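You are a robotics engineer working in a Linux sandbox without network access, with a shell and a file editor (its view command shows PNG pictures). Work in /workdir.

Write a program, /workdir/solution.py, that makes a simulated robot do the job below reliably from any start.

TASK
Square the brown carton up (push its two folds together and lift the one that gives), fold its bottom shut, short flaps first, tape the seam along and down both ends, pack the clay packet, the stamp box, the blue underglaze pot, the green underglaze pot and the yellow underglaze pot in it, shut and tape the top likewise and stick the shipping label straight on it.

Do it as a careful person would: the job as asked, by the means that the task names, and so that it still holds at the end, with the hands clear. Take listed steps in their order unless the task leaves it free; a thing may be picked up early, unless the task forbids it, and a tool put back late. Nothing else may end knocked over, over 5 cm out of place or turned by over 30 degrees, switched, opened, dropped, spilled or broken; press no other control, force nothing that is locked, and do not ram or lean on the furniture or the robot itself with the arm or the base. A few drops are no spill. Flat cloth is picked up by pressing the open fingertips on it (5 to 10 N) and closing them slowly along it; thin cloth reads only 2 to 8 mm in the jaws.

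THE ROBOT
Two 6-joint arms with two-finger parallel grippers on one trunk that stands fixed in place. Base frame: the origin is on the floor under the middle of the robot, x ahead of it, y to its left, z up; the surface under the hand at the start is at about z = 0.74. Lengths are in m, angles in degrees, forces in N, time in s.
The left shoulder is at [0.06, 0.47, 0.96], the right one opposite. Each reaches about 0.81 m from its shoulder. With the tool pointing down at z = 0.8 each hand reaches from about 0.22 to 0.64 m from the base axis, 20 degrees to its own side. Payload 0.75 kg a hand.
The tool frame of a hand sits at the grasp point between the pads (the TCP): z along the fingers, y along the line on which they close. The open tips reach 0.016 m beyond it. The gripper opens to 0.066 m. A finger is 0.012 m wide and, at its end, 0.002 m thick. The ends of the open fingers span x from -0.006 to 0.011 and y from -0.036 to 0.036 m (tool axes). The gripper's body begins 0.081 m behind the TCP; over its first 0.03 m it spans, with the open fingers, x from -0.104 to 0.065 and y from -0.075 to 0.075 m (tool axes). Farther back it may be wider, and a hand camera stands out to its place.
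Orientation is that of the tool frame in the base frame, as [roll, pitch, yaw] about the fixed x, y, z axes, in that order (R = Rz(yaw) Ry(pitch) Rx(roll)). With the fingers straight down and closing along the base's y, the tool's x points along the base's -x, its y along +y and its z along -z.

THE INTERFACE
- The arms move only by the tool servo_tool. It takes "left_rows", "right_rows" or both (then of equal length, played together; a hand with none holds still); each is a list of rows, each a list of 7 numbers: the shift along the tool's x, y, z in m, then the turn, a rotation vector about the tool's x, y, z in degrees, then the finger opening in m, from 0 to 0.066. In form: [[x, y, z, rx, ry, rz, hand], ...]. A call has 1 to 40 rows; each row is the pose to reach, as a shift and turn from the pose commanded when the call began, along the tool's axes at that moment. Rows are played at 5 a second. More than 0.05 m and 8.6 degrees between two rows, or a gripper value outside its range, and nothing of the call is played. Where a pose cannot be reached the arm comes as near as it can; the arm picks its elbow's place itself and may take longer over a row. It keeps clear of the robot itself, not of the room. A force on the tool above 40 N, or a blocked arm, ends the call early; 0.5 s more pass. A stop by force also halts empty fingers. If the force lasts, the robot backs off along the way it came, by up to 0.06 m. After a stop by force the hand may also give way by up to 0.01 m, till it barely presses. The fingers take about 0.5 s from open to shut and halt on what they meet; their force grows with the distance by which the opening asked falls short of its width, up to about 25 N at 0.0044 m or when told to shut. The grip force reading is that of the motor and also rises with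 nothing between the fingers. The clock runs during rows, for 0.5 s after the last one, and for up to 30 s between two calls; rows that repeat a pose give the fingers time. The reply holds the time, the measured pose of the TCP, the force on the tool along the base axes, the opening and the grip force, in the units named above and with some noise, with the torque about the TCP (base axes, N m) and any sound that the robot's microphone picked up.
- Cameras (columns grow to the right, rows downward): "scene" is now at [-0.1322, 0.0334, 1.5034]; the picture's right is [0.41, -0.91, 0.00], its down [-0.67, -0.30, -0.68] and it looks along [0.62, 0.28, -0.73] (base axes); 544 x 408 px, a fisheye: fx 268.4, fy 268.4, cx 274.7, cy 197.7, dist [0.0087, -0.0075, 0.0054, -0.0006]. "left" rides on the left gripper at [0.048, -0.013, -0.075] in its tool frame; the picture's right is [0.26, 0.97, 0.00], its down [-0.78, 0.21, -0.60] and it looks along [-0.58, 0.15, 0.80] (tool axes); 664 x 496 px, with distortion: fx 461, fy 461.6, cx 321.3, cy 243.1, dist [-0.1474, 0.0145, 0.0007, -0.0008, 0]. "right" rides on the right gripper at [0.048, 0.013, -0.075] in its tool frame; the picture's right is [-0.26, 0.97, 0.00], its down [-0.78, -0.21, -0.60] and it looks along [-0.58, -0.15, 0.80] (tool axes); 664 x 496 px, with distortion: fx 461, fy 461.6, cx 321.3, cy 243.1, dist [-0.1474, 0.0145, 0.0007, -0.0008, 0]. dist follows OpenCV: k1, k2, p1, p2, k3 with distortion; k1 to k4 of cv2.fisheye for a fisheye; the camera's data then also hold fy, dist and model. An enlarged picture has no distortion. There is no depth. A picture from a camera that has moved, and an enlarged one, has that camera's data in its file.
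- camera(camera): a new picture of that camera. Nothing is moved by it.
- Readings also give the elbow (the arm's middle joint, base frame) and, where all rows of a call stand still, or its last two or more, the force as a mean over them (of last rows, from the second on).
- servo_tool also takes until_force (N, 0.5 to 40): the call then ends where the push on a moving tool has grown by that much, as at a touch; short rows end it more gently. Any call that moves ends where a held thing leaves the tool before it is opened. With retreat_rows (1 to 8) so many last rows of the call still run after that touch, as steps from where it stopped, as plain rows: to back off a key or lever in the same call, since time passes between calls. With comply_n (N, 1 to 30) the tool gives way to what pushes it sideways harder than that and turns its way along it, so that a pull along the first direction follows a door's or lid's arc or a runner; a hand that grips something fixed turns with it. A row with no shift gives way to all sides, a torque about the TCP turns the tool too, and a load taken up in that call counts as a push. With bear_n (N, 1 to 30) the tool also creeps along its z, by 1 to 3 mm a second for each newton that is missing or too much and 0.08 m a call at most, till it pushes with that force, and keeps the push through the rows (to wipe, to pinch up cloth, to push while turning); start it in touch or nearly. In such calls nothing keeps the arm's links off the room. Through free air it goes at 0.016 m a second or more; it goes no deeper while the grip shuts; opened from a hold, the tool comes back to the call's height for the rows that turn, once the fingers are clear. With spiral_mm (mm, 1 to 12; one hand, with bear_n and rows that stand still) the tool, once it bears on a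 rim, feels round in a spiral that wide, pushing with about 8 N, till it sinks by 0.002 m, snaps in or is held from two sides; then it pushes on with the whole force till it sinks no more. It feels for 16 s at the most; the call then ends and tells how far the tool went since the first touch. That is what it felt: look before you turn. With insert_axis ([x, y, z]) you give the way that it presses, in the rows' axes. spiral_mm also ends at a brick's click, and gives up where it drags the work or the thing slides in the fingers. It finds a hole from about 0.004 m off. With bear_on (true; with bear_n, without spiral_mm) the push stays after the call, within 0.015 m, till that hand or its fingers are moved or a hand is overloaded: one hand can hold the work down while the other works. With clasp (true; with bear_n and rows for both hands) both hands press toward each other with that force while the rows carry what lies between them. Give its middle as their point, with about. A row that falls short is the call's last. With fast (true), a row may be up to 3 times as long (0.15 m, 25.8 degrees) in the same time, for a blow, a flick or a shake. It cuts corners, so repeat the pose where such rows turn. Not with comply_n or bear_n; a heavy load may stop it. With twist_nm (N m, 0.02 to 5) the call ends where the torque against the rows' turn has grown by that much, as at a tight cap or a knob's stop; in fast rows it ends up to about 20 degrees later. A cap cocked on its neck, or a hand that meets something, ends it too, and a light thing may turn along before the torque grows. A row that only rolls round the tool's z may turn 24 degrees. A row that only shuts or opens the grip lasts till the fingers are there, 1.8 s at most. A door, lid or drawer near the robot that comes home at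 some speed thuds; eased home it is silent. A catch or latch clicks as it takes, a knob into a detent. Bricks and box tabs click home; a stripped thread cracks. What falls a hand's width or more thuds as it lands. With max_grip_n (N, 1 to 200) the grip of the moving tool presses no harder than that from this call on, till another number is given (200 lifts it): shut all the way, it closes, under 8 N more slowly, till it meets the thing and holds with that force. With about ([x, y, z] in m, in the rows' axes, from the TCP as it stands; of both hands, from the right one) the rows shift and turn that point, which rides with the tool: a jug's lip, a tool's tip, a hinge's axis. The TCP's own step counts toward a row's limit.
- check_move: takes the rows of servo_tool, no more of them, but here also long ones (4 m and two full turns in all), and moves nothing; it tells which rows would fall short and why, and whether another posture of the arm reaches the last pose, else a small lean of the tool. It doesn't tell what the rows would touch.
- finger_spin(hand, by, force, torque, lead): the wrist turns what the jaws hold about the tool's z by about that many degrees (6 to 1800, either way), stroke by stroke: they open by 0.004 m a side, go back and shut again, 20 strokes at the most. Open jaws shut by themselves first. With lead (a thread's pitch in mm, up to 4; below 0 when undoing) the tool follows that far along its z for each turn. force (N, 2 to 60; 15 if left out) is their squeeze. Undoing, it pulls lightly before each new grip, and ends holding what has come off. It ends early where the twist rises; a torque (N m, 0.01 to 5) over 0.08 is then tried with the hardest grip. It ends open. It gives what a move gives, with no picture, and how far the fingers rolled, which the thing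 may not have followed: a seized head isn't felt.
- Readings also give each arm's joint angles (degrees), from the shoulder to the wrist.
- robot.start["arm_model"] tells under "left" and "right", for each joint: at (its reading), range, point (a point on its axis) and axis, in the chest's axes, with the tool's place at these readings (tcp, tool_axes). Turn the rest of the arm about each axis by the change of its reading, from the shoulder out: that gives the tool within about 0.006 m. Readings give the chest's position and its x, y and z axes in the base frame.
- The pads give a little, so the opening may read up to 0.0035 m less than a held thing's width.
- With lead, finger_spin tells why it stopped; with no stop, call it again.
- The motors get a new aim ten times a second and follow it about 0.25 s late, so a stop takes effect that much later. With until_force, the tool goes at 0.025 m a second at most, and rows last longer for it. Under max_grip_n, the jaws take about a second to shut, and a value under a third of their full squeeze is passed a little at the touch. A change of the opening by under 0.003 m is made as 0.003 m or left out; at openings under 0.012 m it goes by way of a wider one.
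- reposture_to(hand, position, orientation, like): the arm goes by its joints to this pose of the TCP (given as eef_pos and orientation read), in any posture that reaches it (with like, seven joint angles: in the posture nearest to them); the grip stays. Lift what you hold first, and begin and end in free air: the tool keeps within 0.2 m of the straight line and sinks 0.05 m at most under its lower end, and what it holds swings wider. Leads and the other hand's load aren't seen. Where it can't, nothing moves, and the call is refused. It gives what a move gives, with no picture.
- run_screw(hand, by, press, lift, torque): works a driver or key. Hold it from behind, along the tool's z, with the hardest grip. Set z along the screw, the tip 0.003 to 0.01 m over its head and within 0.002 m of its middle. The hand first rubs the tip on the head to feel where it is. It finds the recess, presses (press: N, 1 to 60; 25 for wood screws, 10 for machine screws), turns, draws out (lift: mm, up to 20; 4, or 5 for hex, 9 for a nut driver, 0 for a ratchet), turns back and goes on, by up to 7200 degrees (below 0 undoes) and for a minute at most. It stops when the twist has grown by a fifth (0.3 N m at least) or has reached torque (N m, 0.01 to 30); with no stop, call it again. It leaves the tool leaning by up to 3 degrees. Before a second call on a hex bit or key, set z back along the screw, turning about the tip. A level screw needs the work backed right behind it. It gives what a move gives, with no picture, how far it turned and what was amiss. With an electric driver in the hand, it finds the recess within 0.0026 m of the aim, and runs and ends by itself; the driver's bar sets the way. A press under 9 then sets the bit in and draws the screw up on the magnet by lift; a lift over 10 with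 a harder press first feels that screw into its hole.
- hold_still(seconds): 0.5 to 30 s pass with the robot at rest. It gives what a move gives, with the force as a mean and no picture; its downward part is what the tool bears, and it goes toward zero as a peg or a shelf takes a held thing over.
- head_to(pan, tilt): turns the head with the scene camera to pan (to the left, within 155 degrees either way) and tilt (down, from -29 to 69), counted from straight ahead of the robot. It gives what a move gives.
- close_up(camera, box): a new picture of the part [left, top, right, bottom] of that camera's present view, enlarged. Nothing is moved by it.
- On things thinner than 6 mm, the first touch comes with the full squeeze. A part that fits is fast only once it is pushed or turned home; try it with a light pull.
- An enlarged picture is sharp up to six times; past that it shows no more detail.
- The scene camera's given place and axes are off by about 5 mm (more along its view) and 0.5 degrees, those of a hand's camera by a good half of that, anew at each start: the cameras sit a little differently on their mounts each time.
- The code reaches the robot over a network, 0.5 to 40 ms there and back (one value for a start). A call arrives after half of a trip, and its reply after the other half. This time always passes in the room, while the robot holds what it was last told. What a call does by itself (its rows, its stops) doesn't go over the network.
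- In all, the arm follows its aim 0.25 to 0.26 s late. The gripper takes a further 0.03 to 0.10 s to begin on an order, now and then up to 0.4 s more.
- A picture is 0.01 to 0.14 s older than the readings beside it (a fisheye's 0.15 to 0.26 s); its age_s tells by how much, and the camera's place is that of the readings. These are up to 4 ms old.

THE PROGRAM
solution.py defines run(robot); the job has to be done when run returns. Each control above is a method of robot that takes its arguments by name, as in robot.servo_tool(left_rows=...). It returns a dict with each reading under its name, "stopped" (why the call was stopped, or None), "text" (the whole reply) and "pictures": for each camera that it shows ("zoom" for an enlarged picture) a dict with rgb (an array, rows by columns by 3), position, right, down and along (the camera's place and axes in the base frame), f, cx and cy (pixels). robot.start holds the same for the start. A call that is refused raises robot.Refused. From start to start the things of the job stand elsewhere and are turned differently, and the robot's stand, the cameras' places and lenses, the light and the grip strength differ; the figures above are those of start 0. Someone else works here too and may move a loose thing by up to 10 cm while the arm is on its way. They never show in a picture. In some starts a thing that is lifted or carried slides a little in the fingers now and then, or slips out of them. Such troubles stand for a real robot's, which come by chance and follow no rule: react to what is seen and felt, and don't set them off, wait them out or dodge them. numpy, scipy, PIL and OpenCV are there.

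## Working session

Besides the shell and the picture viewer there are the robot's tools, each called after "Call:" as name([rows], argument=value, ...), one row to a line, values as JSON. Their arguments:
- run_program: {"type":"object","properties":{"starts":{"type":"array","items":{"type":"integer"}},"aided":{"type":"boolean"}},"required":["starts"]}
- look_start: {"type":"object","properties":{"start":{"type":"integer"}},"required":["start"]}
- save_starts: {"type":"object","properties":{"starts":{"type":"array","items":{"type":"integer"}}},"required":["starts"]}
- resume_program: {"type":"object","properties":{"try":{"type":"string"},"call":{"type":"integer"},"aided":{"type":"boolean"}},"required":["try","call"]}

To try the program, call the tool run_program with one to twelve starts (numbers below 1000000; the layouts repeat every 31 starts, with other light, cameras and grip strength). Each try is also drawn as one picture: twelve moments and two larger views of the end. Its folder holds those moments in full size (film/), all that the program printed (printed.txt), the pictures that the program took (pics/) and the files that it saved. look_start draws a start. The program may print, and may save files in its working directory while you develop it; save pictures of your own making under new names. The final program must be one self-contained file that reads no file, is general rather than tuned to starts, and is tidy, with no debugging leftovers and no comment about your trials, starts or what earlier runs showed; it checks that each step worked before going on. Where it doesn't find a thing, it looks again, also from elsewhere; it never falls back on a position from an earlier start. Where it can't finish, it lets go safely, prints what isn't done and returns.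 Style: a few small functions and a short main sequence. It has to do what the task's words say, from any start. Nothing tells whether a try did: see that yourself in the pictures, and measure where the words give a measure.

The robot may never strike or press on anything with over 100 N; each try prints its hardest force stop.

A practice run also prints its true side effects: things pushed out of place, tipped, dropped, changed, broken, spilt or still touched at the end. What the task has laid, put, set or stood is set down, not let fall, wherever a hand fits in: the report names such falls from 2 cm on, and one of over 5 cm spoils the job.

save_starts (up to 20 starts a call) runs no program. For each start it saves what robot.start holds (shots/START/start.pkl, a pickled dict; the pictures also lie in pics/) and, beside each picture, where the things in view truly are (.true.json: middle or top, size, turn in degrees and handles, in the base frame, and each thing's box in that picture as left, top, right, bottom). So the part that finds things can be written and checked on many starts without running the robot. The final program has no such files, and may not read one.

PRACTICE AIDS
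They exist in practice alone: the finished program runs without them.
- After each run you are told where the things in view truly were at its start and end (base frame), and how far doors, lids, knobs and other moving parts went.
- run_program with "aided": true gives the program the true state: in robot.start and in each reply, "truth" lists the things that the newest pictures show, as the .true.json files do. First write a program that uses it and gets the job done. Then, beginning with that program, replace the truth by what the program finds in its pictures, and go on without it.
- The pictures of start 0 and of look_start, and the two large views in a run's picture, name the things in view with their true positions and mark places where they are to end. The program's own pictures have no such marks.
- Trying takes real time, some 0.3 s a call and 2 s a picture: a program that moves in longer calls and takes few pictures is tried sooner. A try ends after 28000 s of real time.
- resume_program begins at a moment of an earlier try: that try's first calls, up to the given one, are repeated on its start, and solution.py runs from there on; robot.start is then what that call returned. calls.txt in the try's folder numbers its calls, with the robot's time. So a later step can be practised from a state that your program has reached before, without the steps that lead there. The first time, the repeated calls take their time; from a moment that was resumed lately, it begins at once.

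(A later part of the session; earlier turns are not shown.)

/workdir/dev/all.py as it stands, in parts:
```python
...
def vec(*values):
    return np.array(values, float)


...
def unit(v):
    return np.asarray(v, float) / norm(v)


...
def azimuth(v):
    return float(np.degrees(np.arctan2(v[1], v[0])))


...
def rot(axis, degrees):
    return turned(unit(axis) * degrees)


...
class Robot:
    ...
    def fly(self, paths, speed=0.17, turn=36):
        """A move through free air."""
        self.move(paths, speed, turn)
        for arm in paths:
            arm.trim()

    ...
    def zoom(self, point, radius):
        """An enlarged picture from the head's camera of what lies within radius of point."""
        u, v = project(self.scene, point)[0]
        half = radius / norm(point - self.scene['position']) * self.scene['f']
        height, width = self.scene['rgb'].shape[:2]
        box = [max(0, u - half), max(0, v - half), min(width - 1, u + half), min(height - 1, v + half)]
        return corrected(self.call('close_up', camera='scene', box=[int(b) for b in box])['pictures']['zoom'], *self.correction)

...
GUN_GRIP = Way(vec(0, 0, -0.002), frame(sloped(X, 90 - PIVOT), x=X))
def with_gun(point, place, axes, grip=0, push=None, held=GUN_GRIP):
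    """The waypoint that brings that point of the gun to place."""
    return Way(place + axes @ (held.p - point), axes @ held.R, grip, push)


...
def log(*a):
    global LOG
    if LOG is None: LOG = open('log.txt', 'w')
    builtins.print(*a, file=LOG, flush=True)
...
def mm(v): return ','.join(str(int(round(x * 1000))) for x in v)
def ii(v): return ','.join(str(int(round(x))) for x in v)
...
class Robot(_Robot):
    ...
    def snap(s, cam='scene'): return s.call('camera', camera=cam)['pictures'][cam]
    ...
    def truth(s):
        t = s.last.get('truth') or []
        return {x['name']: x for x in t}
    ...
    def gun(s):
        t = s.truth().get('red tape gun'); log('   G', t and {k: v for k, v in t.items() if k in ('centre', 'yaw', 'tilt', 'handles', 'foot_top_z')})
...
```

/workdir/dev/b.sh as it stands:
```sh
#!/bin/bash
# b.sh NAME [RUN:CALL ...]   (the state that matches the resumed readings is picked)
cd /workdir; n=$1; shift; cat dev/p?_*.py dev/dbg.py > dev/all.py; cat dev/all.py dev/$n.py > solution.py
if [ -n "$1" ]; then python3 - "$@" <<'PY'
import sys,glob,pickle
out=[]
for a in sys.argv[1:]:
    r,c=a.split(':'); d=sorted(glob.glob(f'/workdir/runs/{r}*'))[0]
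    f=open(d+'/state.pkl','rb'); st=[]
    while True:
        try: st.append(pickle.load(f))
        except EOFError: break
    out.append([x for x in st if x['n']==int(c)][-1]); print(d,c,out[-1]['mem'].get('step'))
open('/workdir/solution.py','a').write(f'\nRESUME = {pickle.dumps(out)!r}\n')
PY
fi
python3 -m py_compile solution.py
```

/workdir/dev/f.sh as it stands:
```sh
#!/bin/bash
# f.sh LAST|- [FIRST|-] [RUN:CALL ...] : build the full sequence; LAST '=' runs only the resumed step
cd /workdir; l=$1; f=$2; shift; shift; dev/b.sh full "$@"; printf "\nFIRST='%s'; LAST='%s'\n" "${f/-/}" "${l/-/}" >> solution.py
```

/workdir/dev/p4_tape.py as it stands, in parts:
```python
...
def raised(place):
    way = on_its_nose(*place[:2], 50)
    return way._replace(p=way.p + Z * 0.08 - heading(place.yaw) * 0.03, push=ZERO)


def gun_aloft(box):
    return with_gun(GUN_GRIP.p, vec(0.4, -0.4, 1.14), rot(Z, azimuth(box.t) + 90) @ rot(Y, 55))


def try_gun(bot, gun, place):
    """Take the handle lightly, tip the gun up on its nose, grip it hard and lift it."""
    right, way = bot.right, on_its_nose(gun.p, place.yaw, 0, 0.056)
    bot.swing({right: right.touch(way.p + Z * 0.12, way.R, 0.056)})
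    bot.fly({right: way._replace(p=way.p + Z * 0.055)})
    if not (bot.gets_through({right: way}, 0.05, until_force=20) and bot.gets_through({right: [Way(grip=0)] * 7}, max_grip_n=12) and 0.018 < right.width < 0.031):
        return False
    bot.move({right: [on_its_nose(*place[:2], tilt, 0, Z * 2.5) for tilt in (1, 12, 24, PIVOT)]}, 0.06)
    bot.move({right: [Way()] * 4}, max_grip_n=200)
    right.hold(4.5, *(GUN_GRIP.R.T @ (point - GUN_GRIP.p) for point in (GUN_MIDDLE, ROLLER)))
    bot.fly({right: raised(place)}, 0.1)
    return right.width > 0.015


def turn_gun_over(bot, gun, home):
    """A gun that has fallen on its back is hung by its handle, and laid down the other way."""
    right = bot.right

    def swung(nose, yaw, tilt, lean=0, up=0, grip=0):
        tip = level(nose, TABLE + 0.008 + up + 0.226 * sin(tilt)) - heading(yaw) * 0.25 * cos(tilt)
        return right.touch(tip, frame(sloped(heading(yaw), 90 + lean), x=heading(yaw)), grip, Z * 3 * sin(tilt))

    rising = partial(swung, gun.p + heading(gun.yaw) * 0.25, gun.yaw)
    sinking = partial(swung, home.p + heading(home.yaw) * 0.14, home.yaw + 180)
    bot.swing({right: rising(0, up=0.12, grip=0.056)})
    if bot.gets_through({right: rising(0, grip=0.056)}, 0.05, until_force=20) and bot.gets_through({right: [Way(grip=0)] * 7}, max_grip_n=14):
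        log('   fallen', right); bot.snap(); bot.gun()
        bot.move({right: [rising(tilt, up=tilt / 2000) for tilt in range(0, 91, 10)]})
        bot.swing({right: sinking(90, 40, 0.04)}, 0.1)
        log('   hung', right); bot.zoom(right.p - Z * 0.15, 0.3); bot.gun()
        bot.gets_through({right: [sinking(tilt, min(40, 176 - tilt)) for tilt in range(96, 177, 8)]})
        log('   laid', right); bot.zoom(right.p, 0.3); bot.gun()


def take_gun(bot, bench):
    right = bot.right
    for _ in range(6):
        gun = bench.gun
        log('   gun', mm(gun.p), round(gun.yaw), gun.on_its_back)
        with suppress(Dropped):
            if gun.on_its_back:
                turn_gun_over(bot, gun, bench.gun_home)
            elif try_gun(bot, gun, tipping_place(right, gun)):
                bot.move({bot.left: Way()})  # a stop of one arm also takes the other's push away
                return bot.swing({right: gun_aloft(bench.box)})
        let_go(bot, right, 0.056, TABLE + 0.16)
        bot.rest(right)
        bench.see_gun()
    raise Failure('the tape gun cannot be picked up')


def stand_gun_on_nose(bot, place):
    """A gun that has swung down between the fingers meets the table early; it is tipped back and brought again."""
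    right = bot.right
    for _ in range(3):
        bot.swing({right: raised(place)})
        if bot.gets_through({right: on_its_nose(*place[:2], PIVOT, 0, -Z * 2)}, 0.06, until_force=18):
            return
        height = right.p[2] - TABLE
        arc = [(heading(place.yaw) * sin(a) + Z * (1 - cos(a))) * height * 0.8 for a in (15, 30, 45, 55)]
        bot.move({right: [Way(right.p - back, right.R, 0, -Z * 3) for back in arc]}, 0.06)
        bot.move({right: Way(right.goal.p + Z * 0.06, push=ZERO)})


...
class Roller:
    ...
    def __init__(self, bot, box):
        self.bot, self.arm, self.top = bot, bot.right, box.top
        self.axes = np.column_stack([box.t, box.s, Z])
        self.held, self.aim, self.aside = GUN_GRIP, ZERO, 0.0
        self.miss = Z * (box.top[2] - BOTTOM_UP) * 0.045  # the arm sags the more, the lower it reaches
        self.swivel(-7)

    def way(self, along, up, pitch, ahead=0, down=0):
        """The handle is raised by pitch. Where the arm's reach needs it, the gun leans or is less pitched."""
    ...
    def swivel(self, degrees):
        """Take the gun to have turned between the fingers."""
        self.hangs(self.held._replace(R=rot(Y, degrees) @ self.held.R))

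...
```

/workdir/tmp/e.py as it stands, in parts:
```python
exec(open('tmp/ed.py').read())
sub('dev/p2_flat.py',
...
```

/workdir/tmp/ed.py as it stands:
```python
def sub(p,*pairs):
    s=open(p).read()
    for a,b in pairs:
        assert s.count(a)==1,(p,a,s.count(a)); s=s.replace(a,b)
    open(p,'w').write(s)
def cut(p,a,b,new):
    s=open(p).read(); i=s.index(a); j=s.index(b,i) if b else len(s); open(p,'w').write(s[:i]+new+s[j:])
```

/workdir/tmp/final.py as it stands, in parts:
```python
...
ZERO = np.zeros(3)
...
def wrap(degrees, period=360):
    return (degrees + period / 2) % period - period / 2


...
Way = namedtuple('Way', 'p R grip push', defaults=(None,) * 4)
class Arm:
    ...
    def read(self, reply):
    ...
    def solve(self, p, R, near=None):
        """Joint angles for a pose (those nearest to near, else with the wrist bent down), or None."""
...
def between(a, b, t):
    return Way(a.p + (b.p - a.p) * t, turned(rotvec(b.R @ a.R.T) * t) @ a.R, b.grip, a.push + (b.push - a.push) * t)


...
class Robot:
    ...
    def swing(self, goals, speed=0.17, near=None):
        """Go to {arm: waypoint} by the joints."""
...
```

View /workdir/tmp/m.png

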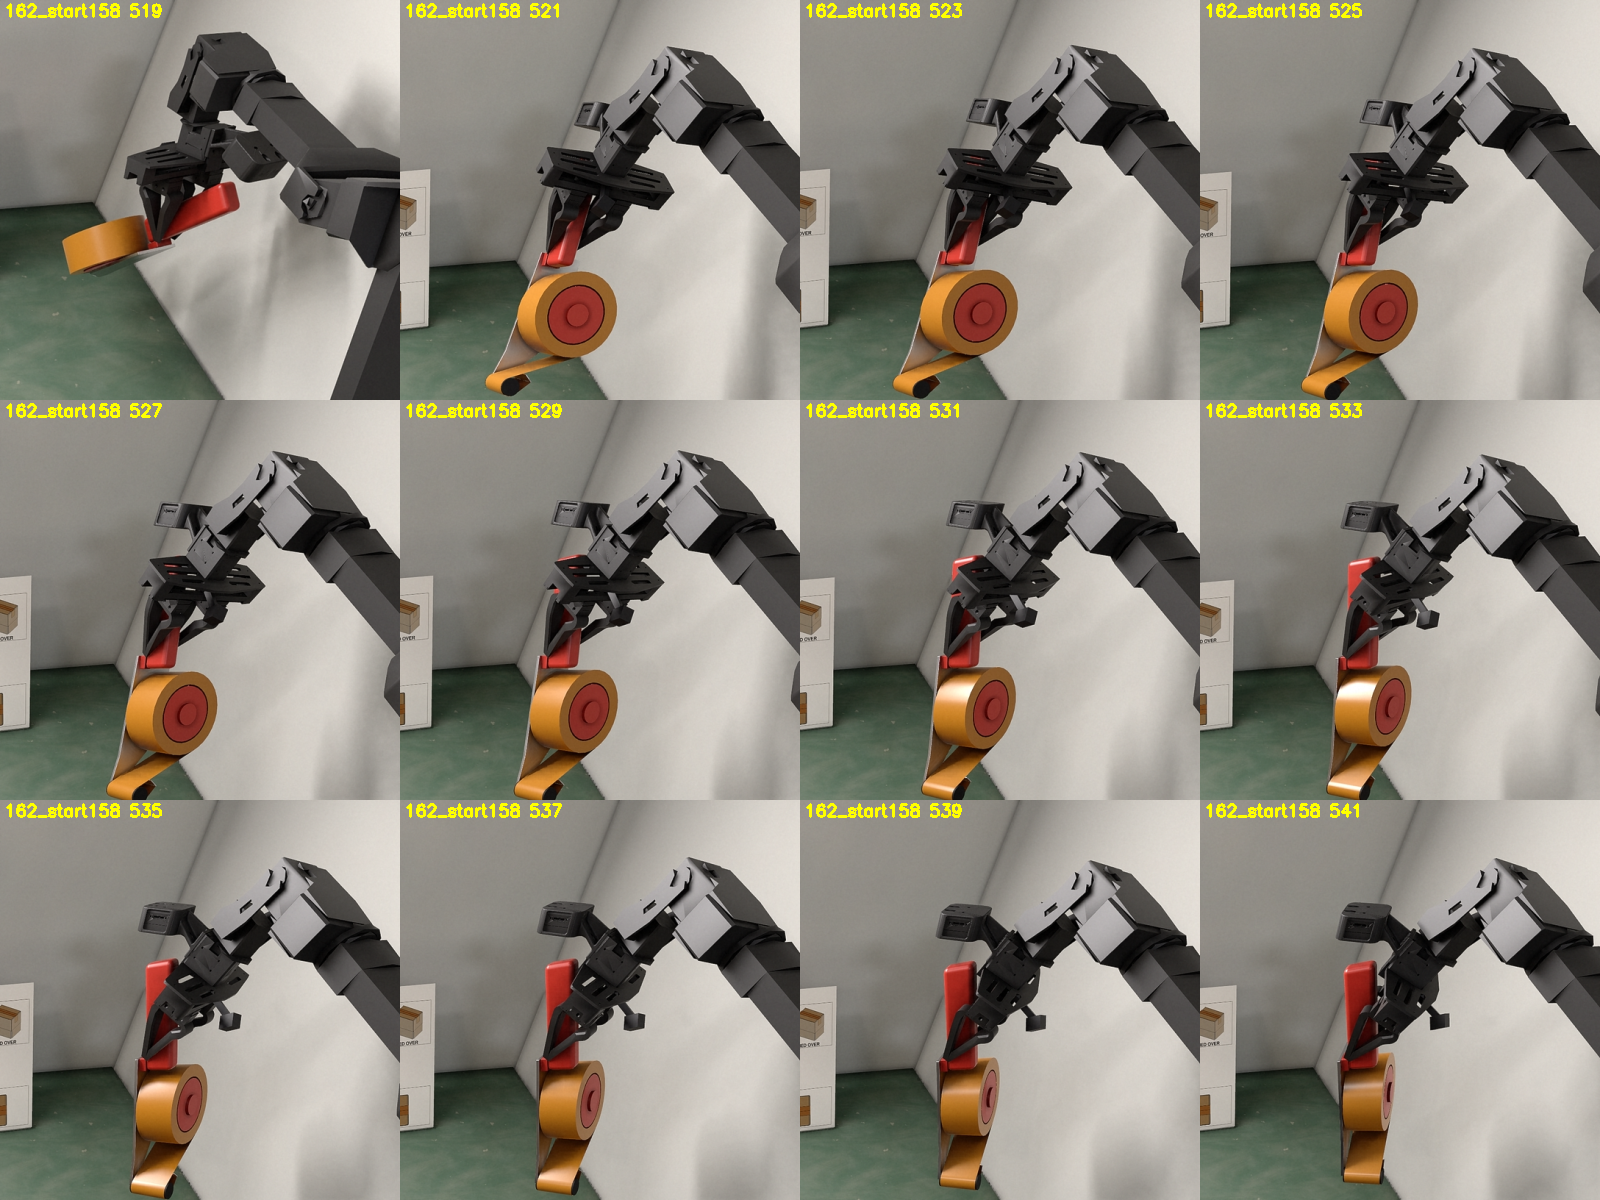

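```bash
cd /workdir && cat > dev/e204.py <<'E'
def main(b):
    b.quiet=True; B=b.bench; R=b.right; log(R)
    def look():
        b.zoom(R.p,.2); g=b.truth().get('red tape gun')
        h=np.array(g['handles'][0]); d=unit(np.array(g['centre'])-h)
        log(b.n,'h',mm((h-R.p)@R.R),'dir',ii(100*d@R.R),'tilt',g['tilt'],'w',R.width,mm(R.p),ii(R.q))
    with suppress(Dropped):
        p0=R.goal.p; y1=azimuth(B.box.t)+90
        b.fly({R:[with_gun(GUN_GRIP.p,p0+(vec(.4,-.4,1.14)-p0)*k,rot(Z,10+(y1-10)*k)@rot(Y,50+5*k)) for k in np.linspace(0,1,7)[1:]]},.17,39); log('aloft',R); look()
    log('end',R)
E
dev/b.sh e204 158_start158:518
```

```text
/workdir/runs/158_start158 518 long2
```

Call:
resume_program(try="158_start158", call=518, aided=true)

```text
start 158: the program ran to its end; ended at 1098 s after 2 calls; force stops 0; side effects: carton back top is still touched; carton front top is still touched; tape gun is still touched; picture: runs/163_start158/film.png
truly, at the start (base frame, m): brown carton middle [0.361, -0.134, 0.742], turned -11.0 degrees; clay packet middle [0.554, 0.242, 0.759], turned -22.0 degrees; brown carton inside top [0.351, -0.183, 0.818], turned -11.0 degrees; stamp box middle [0.425, 0.062, 0.756], turned -95.0 degrees; blue underglaze pot middle [0.548, 0.125, 0.763], turned 167.0 degrees; green underglaze pot middle [0.381, 0.168, 0.763], turned 168.0 degrees; yellow underglaze pot middle [0.31, 0.076, 0.763], turned -85.0 degrees; shipping label middle [0.629, 0.1, 0.815], turned -88.0 degrees; brown carton left wall middle [0.326, -0.127, 0.748], turned to 2.0 degrees (shut 90.0, open 0.0); brown carton left top flap middle [0.344, -0.039, 0.748], turned to 0.0 degrees (shut 90.0, open 0.0); brown carton left bottom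 flap middle [0.309, -0.216, 0.748], turned to 0.0 degrees (shut 90.0, open 0.0); brown carton front top flap middle [0.379, -0.042, 0.742], turned to 0.0 degrees (shut 90.0, open 0.0); brown carton front bottom flap middle [0.343, -0.226, 0.742], turned to 0.0 degrees (shut 90.0, open 0.0); brown carton back wall middle [0.508, -0.163, 0.751], turned to 178.0 degrees (shut 90.0, open 0.0); brown carton back top flap middle [0.526, -0.071, 0.751], turned to 0.0 degrees (shut 90.0, open 0.0); brown carton back bottom flap middle [0.49, -0.255, 0.751], turned to 0.0 degrees (shut 90.0, open 0.0)
truly, at the end (base frame, m): brown carton middle [0.413, -0.047, 0.797], turned -36.0 degrees; clay packet middle [0.445, -0.138, 0.766], turned 145.0 degrees; shipping label middle [0.629, 0.1, 0.815], turned -88.0 degrees; brown carton left top flap middle [0.312, -0.066, 0.847], turned to 93.8 degrees (shut 90.0, open 0.0); red tape gun middle [0.387, -0.442, 1.102], turned -127.0 degrees; brown carton left wall middle [0.28, -0.045, 0.797], turned to 87.4 degrees (shut 90.0, open 0.0); brown carton front top flap middle [0.391, -0.078, 0.853], turned to 90.4 degrees (shut 90.0, open 0.0); brown carton back top flap middle [0.35, -0.144, 0.853], turned to 90.5 degrees (shut 90.0, open 0.0); brown carton back wall middle [0.328, -0.175, 0.797], turned to 92.6 degrees (shut 90.0, open 0.0); brown carton right top flap middle [0.429, -0.156, 0.845], turned to 96.3 degrees (shut 90.0, open 0.0); brown carton right wall middle [0.461, -0.177, 0.797], turned to 87.4 degrees (shut 90.0, open 0.0); label feeder middle [0.655, 0.101, 0.777], turned -88.0 degrees
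truly, parts that move: brown carton left wall turns from 90 (shut) to 0 (open) degrees: 2 at the start, 2 to 87.5 on the way, 87.4 at the end; brown carton left top flap turns from 90 (shut) to 0 (open) degrees: 0 at the start, 0 to 93.8 on the way, 93.8 at the end; brown carton left bottom flap turns from 90 (shut) to 0 (open) degrees: 0 at the start, 0 to 0 on the way, 0 at the end; brown carton front top flap turns from 90 (shut) to 0 (open) degrees: 0 at the start, 0 to 90.4 on the way, 90.4 at the end; brown carton front bottom flap turns from 90 (shut) to 0 (open) degrees: 0 at the start, 0 to 0 on the way, 0 at the end; brown carton back wall turns from 90 (shut) to 0 (open) degrees: 178 at the start, 92.5 to 178 on the way, 92.6 at the end; brown carton back top flap turns from 90 (shut) to 0 (open) degrees: 0 at the start, 0 to 90.5 on the way, 90.5 at the end; brown carton back bottom flap turns from 90 (shut) to 0 (open) degrees: 0 at the start, 0 to 0 on the way, 0 at the end
```

```bash
cd /workdir && cut -c1-200 runs/163_start158/log.txt
```

```text
R p503,-544,986 e0,2,-1 r0,0,0 f-8,1,-5 w22 q-7,29,64,-7,102,161 |
aloft R p398,-402,1142 e-2,-2,2 r0,0,0 f-5,0,-8 w22 q4,-10,87,12,92,-50 |
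520 h -23,2,-34 dir 76,-18,62 tilt 58 w 0.0218 398,-402,1142 4,-10,87,12,92,-50
end R p398,-402,1142 e-2,-2,2 r0,0,0 f-5,0,-8 w22 q4,-10,87,12,92,-50 |
```

```bash
cd /workdir && cat runs/14[0-9]_start*/log.txt runs/15[03]_start*/log.txt | grep " held " | grep -v "thing" | awk '{print $NF}' | cut -d, -f2 | sort -n | uniq -c | awk '{printf "%s:%s ",$2,$1}'; echo; cat runs/14[0-9]_start*/log.txt runs/15[03]_start*/log.txt | grep " pv " | grep "^-110\|^-155" | awk '{for(i=1;i<=NF;i++) if($i=="pv") print $(i+1)}' | sort -n | uniq -c | awk '{printf "%s:%s ",$2,$1}'; echo; grep " pv " runs/153_start153/log.txt | head -32 | cut -c1-110; sed -n 393,440p dev/p1_sight.py
```

```text
-2:1 -1:11 0:16 1:11 2:8 3:1 4:3 6:4 7:5 8:1 9:2 10:6 11:10 12:8 13:5 14:4 15:3 16:1 23:1 
0:6 1:14 2:19 3:8 4:1 5:3 6:1 7:3 8:3 9:3 10:3 11:4 12:11 13:11 14:9 16:1 24:1 
-155,40 115 pv 3 1 true -157,8,44 be 115 ln 2 f 5,-5,-6 l:111,-8,-60
-150,-42 134 pv 4 1 true -151,12,-39 be 134 ln 2 f 5,-5,-5 l:111,-8,-60
-126,-42 134 pv 3 1 true -127,9,-45 be 135 ln 1 f -7,6,-5 l:111,-8,-60
-125,-32 134,9 pv 3 -6 true -124,10,-36 be 131 ln 1 f -14,5,-5 l:111,-9,-60
-125,8 130,8 pv 3 -8 true -124,12,-3 be 125 ln 1 f -6,0,-7 l:111,-9,-60
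-125,14 124,1 pv 5 -2 true -122,13,6 be 123 ln 2 f -5,5,-5 l:111,-9,-60
-120,38 116 pv 5 -1 true -126,13,31 be 115 ln 3 f -2,2,-6 l:111,-9,-60
-94,30 108 pv 5 -2 true -101,13,25 be 106 ln 3 f -5,6,-3 l:111,-9,-60
-93,28 107 pv 5 -1 true -96,4,25 be 106 ln 1 f 2,-3,-6 l:111,-9,-60
-93,12 103,1,9 pv 4 1 true -97,2,11 be 103 ln 1 f -3,4,7 l:111,-9,-60
-75,12 99,1,9 pv 4 1 true -78,-1,10 be 100 ln 0 f -3,4,6 l:111,-9,-60
-50,12 93,1,9 pv 3 2 true -49,0,11 be 94 ln 1 f -2,4,7 l:111,-9,-60
-15,12 84,1,9 pv 4 1 true -13,1,10 be 84 ln 3 f -2,2,5 l:111,-9,-60
20,12 76,1,9 pv 2 1 true 25,1,9 be 77 ln 2 f -2,-3,4 l:111,-8,-60
55,12 68,1,9 pv 2 1 true 61,0,9 be 68 ln 3 f -3,-3,5 l:111,-8,-60
100,12 61,1,8 pv 1 0 true 106,-5,8 be 61 ln 2 f -3,-4,3 l:126,-11,-64
104,14 60,0,1 pv 1 0 true 98,-6,12 be 59 ln 2 f -3,-5,-7 l:110,-7,-60
110,24 50 pv 1 0 true 105,-7,24 be 49 ln 6 f 0,1,-2 l:110,-7,-60
112,22 30 pv 1 0 true 104,-7,21 be 29 ln 10 f 0,0,-2 l:110,-7,-60
109,20 29 pv 1 0 true 118,-1,19 be 28 ln 10 f -5,-4,-4 l:110,-8,-60
109,12 28,0,4 pv 1 0 true 128,-1,-7 be 29 ln 10 f -3,-2,-3 l:110,-8,-60
124,12 26,0,4 pv 2 0 true 140,0,-8 be 27 ln 11 f -5,-4,-4 l:110,-8,-60
132,-17 17 pv 2 0 true 141,2,-19 be 16 ln 11 f -6,-4,-3 l:110,-8,-60
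128,-20 14 pv 1 0 true 136,1,-20 be 13 ln 10 f 0,1,-2 l:110,-8,-60
126,-22 14,-6 pv 1 1 true 125,1,-21 be 12 ln 9 f 11,4,-6 l:108,-9,-60
126,-38 19,-6 pv 1 1 true 125,1,-33 be 16 ln 10 f 11,3,-6 l:108,-9,-60
126,-53 23,-6 pv 1 0 true 125,1,-47 be 20 ln 10 f 11,4,-7 l:108,-9,-60
126,-50 45,-6 pv -1 5 true 124,-5,-54 be 46 ln 5 f 10,6,-5 l:108,-9,-60
126,-50 60,-4 pv -1 5 true 130,-5,-53 be 61 ln 0 f 3,2,-6 l:108,-9,-60
170,-40 60 pv 1 4 true 192,-2,-47 be 63 ln 2 f -5,-5,-6 l:108,-9,-60
170,70 75 pv 3 3 true 191,1,62 be 76 ln 2 f 2,1,-6 l:108,-9,-60
-155,40 115 pv 3 1 true -155,7,43 be 114 ln 2 f 5,-7,-6 l:111,-1,-57
        faces = faces_of(numbers)
        return edge_fit(picture, image, faces, gap) + outline_fit(picture, image, faces) * gap * 50

    numbers = refined(score, guess, spread)
    return numbers, edge_fit(picture, image, faces_of(numbers[None]), 0.0018)[0]


def fit_held(picture, shape, colour, origin, axes, pivot, spread):
    """The origin, the axes and the score of a thing in the hand, which may have slid and turned about pivot."""
    image = features(picture, colour, False)

    def moved(numbers, points):
        turns = (axes @ turned(numbers[:, 3:])).transpose(0, 2, 1)
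        return (points - pivot) @ turns + origin + (pivot + numbers[:, None, :3]) @ axes.T

    def score(numbers, gap):
        points = moved(numbers, shape.points)
        edges = contrast(picture, image, points, moved(numbers, shape.points + shape.tangents) - points, gap * 0.7)
        return 0.75 * edges.mean(axis=1) + 0.25 * sampled(picture, image, moved(numbers, shape.body))[..., 3].mean(axis=1) / 15

    best = refined(score, np.zeros(6), spread)[None]
    return moved(best, ZERO[None])[0, 0], axes @ turned(best[0, 3:]), score(best, 0.0018)[0]


def find_held_gun(picture, origin, axes, grip):
    """Its origin and its axes, if it hangs about as expected."""
    spread = vec(0.002, 0.002, 0.003, 2, 6, 1)
    seen, turn, score = max((fit_held(picture, HELD_GUN, 'red', origin, axes, grip, spread * k) for k in (1, 1.4, 1.9)), key=lambda fit: fit[2])
    log('   gun score', round(score, 2), mm(seen + turn @ ROLLER - origin - axes @ ROLLER))
    return (seen, turn) if score > 0.57 and norm(seen - origin + (turn - axes) @ ROLLER) < 0.05 else None


def patch_shift(picture, image, inner, outer):
    """The level shift at which the image is full at the inner points and empty at the outer ones, or None."""
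    steps = np.arange(-0.05, 0.0505, 0.001)
    shifts = (steps[:, None, None] * X + steps[:, None] * Y).reshape(-1, 1, 3)
    full, empty = (sampled(picture, image, shifts + np.reshape(points, (-1, 3))).mean(axis=1) for points in (inner, outer))
    scores = full - empty - np.linalg.norm(shifts[:, 0], axis=1) * 2
    log('   patch score', round(scores.max(), 2))
    return shifts[scores.argmax(), 0] if scores.max() > 0.35 else None


SPOKES = np.array([heading(a) for a in range(0, 360, 20)])


def roller_shift(picture, guess, axes):
    """How far the gun's roller is from the guess, going by its black end."""
    dark, spokes = np.clip((0.337 - smooth(picture).max(axis=-1)) * 6, 0, 1), SPOKES @ axes.T
```

```bash
cd /workdir && python3 - <<'E'
exec(open('tmp/ed.py').read())
sub('dev/p4_tape.py',("""def try_gun(bot, gun, place):""",'''def carry_gun(bot, way):
    """Take the gun round to way with its nose low throughout, or it would swing down between the fingers."""
    right, start = bot.right, bot.right.goal
    roll = right.goal_q[5] - right.solve(way.p, way.R)[5]
    turn = roll + wrap(azimuth(way.R[:, 1]) - azimuth(start.R[:, 1]) - roll)
    steps = {k: between(start, Way(way.p, rot(Z, -turn) @ way.R, 0, ZERO), k) for k in np.linspace(0, 1, 7)[1:]}
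    bot.fly({right: [step._replace(R=rot(Z, turn * k) @ step.R) for k, step in steps.items()]}, turn=39)


def try_gun(bot, gun, place):'''),
("return bot.swing({right: gun_aloft(bench.box)})","return carry_gun(bot, gun_aloft(bench.box))"),
("        bot.swing({right: raised(place)})\n","        carry_gun(bot, raised(place))\n"),
("        log('   fallen', right); bot.snap(); bot.gun()\n",""),
("        log('   hung', right); bot.zoom(right.p - Z * 0.15, 0.3); bot.gun()\n",""),
("        log('   laid', right); bot.zoom(right.p, 0.3); bot.gun()\n",""),
("self.swivel(-7)","self.swivel(-4)"))
E
cat dev/final.py; dev/f.sh - -
```

```text
#!/usr/bin/env python3
# builds the final file from the parts, without the development calls
import ast,glob,re,sys
src=''.join(open(f).read() for f in sorted(glob.glob('/workdir/dev/p?_*.py')))
DEV={'log','rep','lab','bot.angles','bot.snap','bot.st','bot.zoom'}
lines=src.split('\n'); kill=[]
for n in ast.walk(ast.parse(src)):
    if isinstance(n,ast.Expr) and isinstance(n.value,ast.Call) and ast.unparse(n.value.func) in DEV:
        assert n.lineno==n.end_lineno,n.lineno
        kill.append((n.lineno-1,n.col_offset,n.end_col_offset))
for i,a,b in sorted(kill,reverse=True): lines[i]=lines[i][:a]+lines[i][b:]
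hit={k[0] for k in kill}
for i in hit: assert not lines[i].strip(' ;'),lines[i]
out='\n'.join(l for i,l in enumerate(lines) if i not in hit)
sys.path.insert(0,'/workdir/dev'); from wrap import wrap; out=wrap(out,True)
tree=ast.parse(out)
import builtins
defined={n.name for n in ast.walk(tree) if isinstance(n,(ast.FunctionDef,ast.ClassDef))}|{n.id for n in ast.walk(tree) if isinstance(n,ast.Name) and isinstance(n.ctx,ast.Store)}|{n.arg for n in ast.walk(tree) if isinstance(n,ast.arg)}|{(a.asname or a.name) for n in ast.walk(tree) if isinstance(n,(ast.Import,ast.ImportFrom)) for a in n.names}|{n.name for n in ast.walk(tree) if isinstance(n,ast.ExceptHandler)}
used={n.id for n in ast.walk(tree) if isinstance(n,ast.Name) and isinstance(n.ctx,ast.Load)}|{n.attr for n in ast.walk(tree) if isinstance(n,ast.Attribute)}
print('undefined',{n.id for n in ast.walk(tree) if isinstance(n,ast.Name)}-defined-set(dir(builtins)),'unused',defined-used-{'_',None,'__init__','run'})
for f in ast.walk(tree):
    if isinstance(f,ast.FunctionDef):
        st={n.id for n in ast.walk(f) if isinstance(n,ast.Name) and isinstance(n.ctx,ast.Store)}|{a.arg for a in f.args.args}; ld={n.id for n in ast.walk(f) if isinstance(n,ast.Name) and isinstance(n.ctx,ast.Load)}
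        if st-ld-{'_','self'}: print('  unused in',f.name,st-ld-{'_'})
L=out.split('\n'); print(len(L),'lines; over 120:',sum(len(l)>120 for l in L),'over 140:',sum(len(l)>140 for l in L),'functions',sum(isinstance(n,ast.FunctionDef) for n in ast.walk(tree)))
open(sys.argv[1] if len(sys.argv)>1 else '/workdir/solution.py','w').write(out)
```

Call:
run_program(starts=[158,160,165,166,167,168,169,170,171,172,173,174], aided=true)

```text
start 158: the program ran to its end; ended at 1164 s after 567 calls; force stops 0; side effects: none; picture: runs/164_start158/film.png
truly, at the start (base frame, m): brown carton middle [0.361, -0.134, 0.742], turned -11.0 degrees; clay packet middle [0.554, 0.242, 0.759], turned -22.0 degrees; brown carton inside top [0.351, -0.183, 0.818], turned -11.0 degrees; stamp box middle [0.425, 0.062, 0.756], turned -95.0 degrees; blue underglaze pot middle [0.548, 0.125, 0.763], turned 167.0 degrees; green underglaze pot middle [0.381, 0.168, 0.763], turned 168.0 degrees; yellow underglaze pot middle [0.31, 0.076, 0.763], turned -85.0 degrees; shipping label middle [0.629, 0.1, 0.815], turned -88.0 degrees; brown carton left wall middle [0.326, -0.127, 0.748], turned to 2.0 degrees (shut 90.0, open 0.0); brown carton left top flap middle [0.344, -0.039, 0.748], turned to 0.0 degrees (shut 90.0, open 0.0); brown carton left bottom flap middle [0.309, -0.216, 0.748], turned to 0.0 degrees (shut 90.0, open 0.0); brown carton front top flap middle [0.379, -0.042, 0.742], turned to 0.0 degrees (shut 90.0, open 0.0); brown carton front bottom flap middle [0.343, -0.226, 0.742], turned to 0.0 degrees (shut 90.0, open 0.0); brown carton back wall middle [0.508, -0.163, 0.751], turned to 178.0 degrees (shut 90.0, open 0.0); brown carton back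 top flap middle [0.526, -0.071, 0.751], turned to 0.0 degrees (shut 90.0, open 0.0); brown carton back bottom flap middle [0.49, -0.255, 0.751], turned to 0.0 degrees (shut 90.0, open 0.0)
truly, at the end (base frame, m): brown carton middle [0.43, -0.048, 0.797], turned -40.0 degrees; yellow underglaze pot middle [0.376, -0.086, 0.768], turned -31.0 degrees; shipping label middle [0.404, -0.088, 0.855], turned -131.0 degrees; middle mould piece middle [0.435, 0.613, 0.779], turned -98.0 degrees; middle mould piece middle [0.5, 0.528, 0.779], turned -85.0 degrees; red wedge middle [0.425, 0.736, 0.797], turned -90.0 degrees; pressure block middle [0.545, 0.615, 0.775], turned -86.0 degrees; brown carton back top flap middle [0.361, -0.14, 0.853], turned to 90.3 degrees (shut 90.0, open 0.0); red tape gun middle [0.534, -0.519, 0.769], turned 10.0 degrees; brown carton right top flap middle [0.438, -0.158, 0.849], turned to 90.7 degrees (shut 90.0, open 0.0); brown carton back wall middle [0.336, -0.169, 0.797], turned to 92.5 degrees (shut 90.0, open 0.0); brown carton right wall middle [0.468, -0.181, 0.797], turned to 87.5 degrees (shut 90.0, open 0.0)
truly, parts that move: brown carton left wall turns from 90 (shut) to 0 (open) degrees: 2 at the start, 2 to 135 on the way, 87.5 at the end; brown carton left top flap turns from 90 (shut) to 0 (open) degrees: 0 at the start, -84.7 to 156.1 on the way, 94.1 at the end; brown carton left bottom flap turns from 90 (shut) to 0 (open) degrees: 0 at the start, -1.1 to 153.1 on the way, 89.7 at the end; brown carton front top flap turns from 90 (shut) to 0 (open) degrees: 0 at the start, -121.3 to 90.4 on the way, 90.4 at the end; brown carton front bottom flap turns from 90 (shut) to 0 (open) degrees: 0 at the start, -35.2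 to 90.4 on the way, 90 at the end; brown carton back wall turns from 90 (shut) to 0 (open) degrees: 178 at the start, 45 to 178 on the way, 92.5 at the end; brown carton back top flap turns from 90 (shut) to 0 (open) degrees: 0 at the start, -33.6 to 90.4 on the way, 90.3 at the end; brown carton back bottom flap turns from 90 (shut) to 0 (open) degrees: 0 at the start, -32.6 to 90.5 on the way, 90 at the end

start 160: the program ran to its end; ended at 563 s after 269 calls; force stops 2, the hardest at 40 N; side effects: carton back bottom is still touched; picture: runs/164_start160/film.png
truly, at the start (base frame, m): brown carton middle [0.388, -0.106, 0.742], turned -81.0 degrees; clay packet middle [0.54, 0.319, 0.759], turned -61.0 degrees; brown carton inside top [0.339, -0.114, 0.818], turned -81.0 degrees; stamp box middle [0.465, 0.139, 0.756], turned -99.0 degrees; blue underglaze pot middle [0.369, 0.176, 0.763], turned -87.0 degrees; green underglaze pot middle [0.318, 0.311, 0.763], turned 55.0 degrees; yellow underglaze pot middle [0.404, 0.058, 0.763], turned -6.0 degrees; shipping label middle [0.574, 0.174, 0.815], turned -92.0 degrees; brown carton left bottom flap middle [0.294, -0.086, 0.748], turned to 0.0 degrees (shut 90.0, open 0.0); brown carton front bottom flap middle [0.295, -0.121, 0.742], turned to 0.0 degrees (shut 90.0, open 0.0); brown carton left wall middle [0.382, -0.071, 0.748], turned to 2.0 degrees (shut 90.0, open 0.0); brown carton left top flap middle [0.471, -0.057, 0.748], turned to 0.0 degrees (shut 90.0, open 0.0); brown carton back bottom flap middle [0.319, -0.269, 0.751], turned to 0.0 degrees (shut 90.0, open 0.0); brown carton front top flap middle [0.481, -0.091, 0.742], turned to 0.0 degrees (shut 90.0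, open 0.0); brown carton back wall middle [0.412, -0.254, 0.751], turned to 178.0 degrees (shut 90.0, open 0.0); red wedge middle [0.425, 0.786, 0.797], turned -90.0 degrees
truly, at the end (base frame, m): brown carton middle [0.35, -0.158, 0.871], turned -41.0 degrees; clay packet middle [0.284, 0.451, 0.759], turned -91.0 degrees; brown carton inside top [0.4, -0.1, 0.921], turned -41.0 degrees; stamp box middle [0.389, 0.452, 0.756], turned -90.0 degrees; blue underglaze pot middle [0.348, 0.539, 0.763], turned -86.0 degrees; green underglaze pot middle [0.285, 0.541, 0.763], turned 55.0 degrees; yellow underglaze pot middle [0.406, 0.54, 0.763], turned -6.0 degrees; shipping label middle [0.574, 0.174, 0.815], turned -92.0 degrees; brown carton left bottom flap middle [0.345, -0.055, 0.921], turned to 93.4 degrees (shut 90.0, open 0.0); brown carton left wall middle [0.317, -0.029, 0.871], turned to 87.6 degrees (shut 90.0, open 0.0); brown carton back bottom flap middle [0.429, -0.075, 0.927], turned to 90.5 degrees (shut 90.0, open 0.0); brown carton front bottom flap middle [0.375, -0.129, 0.927], turned to 90.4 degrees (shut 90.0, open 0.0); brown carton right bottom flap middle [0.459, -0.149, 0.919], turned to 96.3 degrees (shut 90.0, open 0.0); brown carton left top flap middle [0.317, -0.029, 0.782], turned to -0.0 degrees (shut 90.0, open 0.0); red tape gun middle [0.501, -0.597, 0.767], turned 174.0 degrees; brown carton front top flap middle [0.351, -0.157, 0.778], turned to 2.8 degrees (shut 90.0, open 0.0)
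truly, parts that move: brown carton left bottom flap turns from 90 (shut) to 0 (open) degrees: 0 at the start, -2.8 to 155 on the way, 93.4 at the end; brown carton front bottom flap turns from 90 (shut) to 0 (open) degrees: 0 at the start, -28.3 to 90.5 on the way, 90.4 at the end; brown carton left wall turns from 90 (shut) to 0 (open) degrees: 2 at the start, 2 to 135 on the way, 87.6 at the end; brown carton left top flap turns from 90 (shut) to 0 (open) degrees: 0 at the start, 0 to 0 on the way, -0 at the end; brown carton back bottom flap turns from 90 (shut) to 0 (open) degrees: 0 at the start, -32.7 to 90.5 on the way, 90.5 at the end; brown carton front top flap turns from 90 (shut) to 0 (open) degrees: 0 at the start, -2 to 2.8 on the way, 2.8 at the end; brown carton back wall turns from 90 (shut) to 0 (open) degrees: 178 at the start, 45 to 178 on the way, 92.4 at the end; brown carton back top flap turns from 90 (shut) to 0 (open) degrees: 0 at the start, -0.8 to 5 on the way, -0.8 at the end

start 165: the program ran to its end; ended at 1121 s after 562 calls; force stops 0; side effects: none; picture: runs/164_start165/film.png
truly, at the start (base frame, m): brown carton middle [0.422, -0.139, 0.742], turned -128.0 degrees; clay packet middle [0.365, 0.276, 0.759], turned 114.0 degrees; brown carton inside top [0.383, -0.109, 0.818], turned -128.0 degrees; stamp box middle [0.312, 0.163, 0.756], turned 78.0 degrees; blue underglaze pot middle [0.515, 0.279, 0.763], turned 109.0 degrees; green underglaze pot middle [0.315, 0.089, 0.763], turned 162.0 degrees; yellow underglaze pot middle [0.276, 0.25, 0.763], turned 6.0 degrees; shipping label middle [0.546, 0.134, 0.815], turned -116.0 degrees; brown carton left wall middle [0.444, -0.111, 0.748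], turned to 2.0 degrees (shut 90.0, open 0.0); brown carton left bottom flap middle [0.373, -0.056, 0.748], turned to 0.0 degrees (shut 90.0, open 0.0); brown carton front bottom flap middle [0.348, -0.081, 0.742], turned to 0.0 degrees (shut 90.0, open 0.0); brown carton back wall middle [0.33, -0.257, 0.751], turned to 178.0 degrees (shut 90.0, open 0.0); brown carton left top flap middle [0.515, -0.167, 0.748], turned to 0.0 degrees (shut 90.0, open 0.0); brown carton front top flap middle [0.496, -0.197, 0.742], turned to 0.0 degrees (shut 90.0, open 0.0); brown carton back bottom flap middle [0.256, -0.2, 0.751], turned to 0.0 degrees (shut 90.0, open 0.0); brown carton back top flap middle [0.404, -0.315, 0.751], turned to 0.0 degrees (shut 90.0, open 0.0)
truly, at the end (base frame, m): brown carton middle [0.435, -0.045, 0.797], turned -39.0 degrees; yellow underglaze pot middle [0.378, -0.091, 0.768], turned 63.0 degrees; shipping label middle [0.41, -0.088, 0.855], turned -130.0 degrees; middle mould piece middle [0.45, 0.528, 0.779], turned -85.0 degrees; middle mould piece middle [0.385, 0.613, 0.779], turned -98.0 degrees; red tape gun middle [0.453, -0.51, 0.769], turned -21.0 degrees; pressure block middle [0.495, 0.615, 0.775], turned -86.0 degrees; red wedge middle [0.375, 0.736, 0.797], turned -90.0 degrees; brown carton back top flap middle [0.367, -0.139, 0.853], turned to 90.3 degrees (shut 90.0, open 0.0); brown carton back wall middle [0.343, -0.169, 0.797], turned to 92.5 degrees (shut 90.0, open 0.0); brown carton right top flap middle [0.446, -0.154, 0.849], turned to 90.8 degrees (shut 90.0, open 0.0); brown carton right wall middle [0.476, -0.177, 0.797], turned to 87.5 degrees (shut 90.0, open 0.0); slip funnel middle [0.375, 0.787, 0.769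], turned -90.0 degrees
truly, parts that move: brown carton left wall turns from 90 (shut) to 0 (open) degrees: 2 at the start, 2 to 135 on the way, 87.5 at the end; brown carton left bottom flap turns from 90 (shut) to 0 (open) degrees: 0 at the start, -1.5 to 153.9 on the way, 89.7 at the end; brown carton front bottom flap turns from 90 (shut) to 0 (open) degrees: 0 at the start, -32.7 to 90.5 on the way, 90 at the end; brown carton back wall turns from 90 (shut) to 0 (open) degrees: 178 at the start, 45 to 178 on the way, 92.5 at the end; brown carton left top flap turns from 90 (shut) to 0 (open) degrees: 0 at the start, -85.3 to 156.3 on the way, 94.2 at the end; brown carton front top flap turns from 90 (shut) to 0 (open) degrees: 0 at the start, -118.2 to 90.4 on the way, 90.4 at the end; brown carton back bottom flap turns from 90 (shut) to 0 (open) degrees: 0 at the start, -33.9 to 90.5 on the way, 90 at the end; brown carton back top flap turns from 90 (shut) to 0 (open) degrees: 0 at the start, -32.2 to 90.5 on the way, 90.3 at the end

start 166: the program ran to its end; ended at 1279 s after 623 calls; force stops 0; side effects: none; picture: runs/164_start166/film.png
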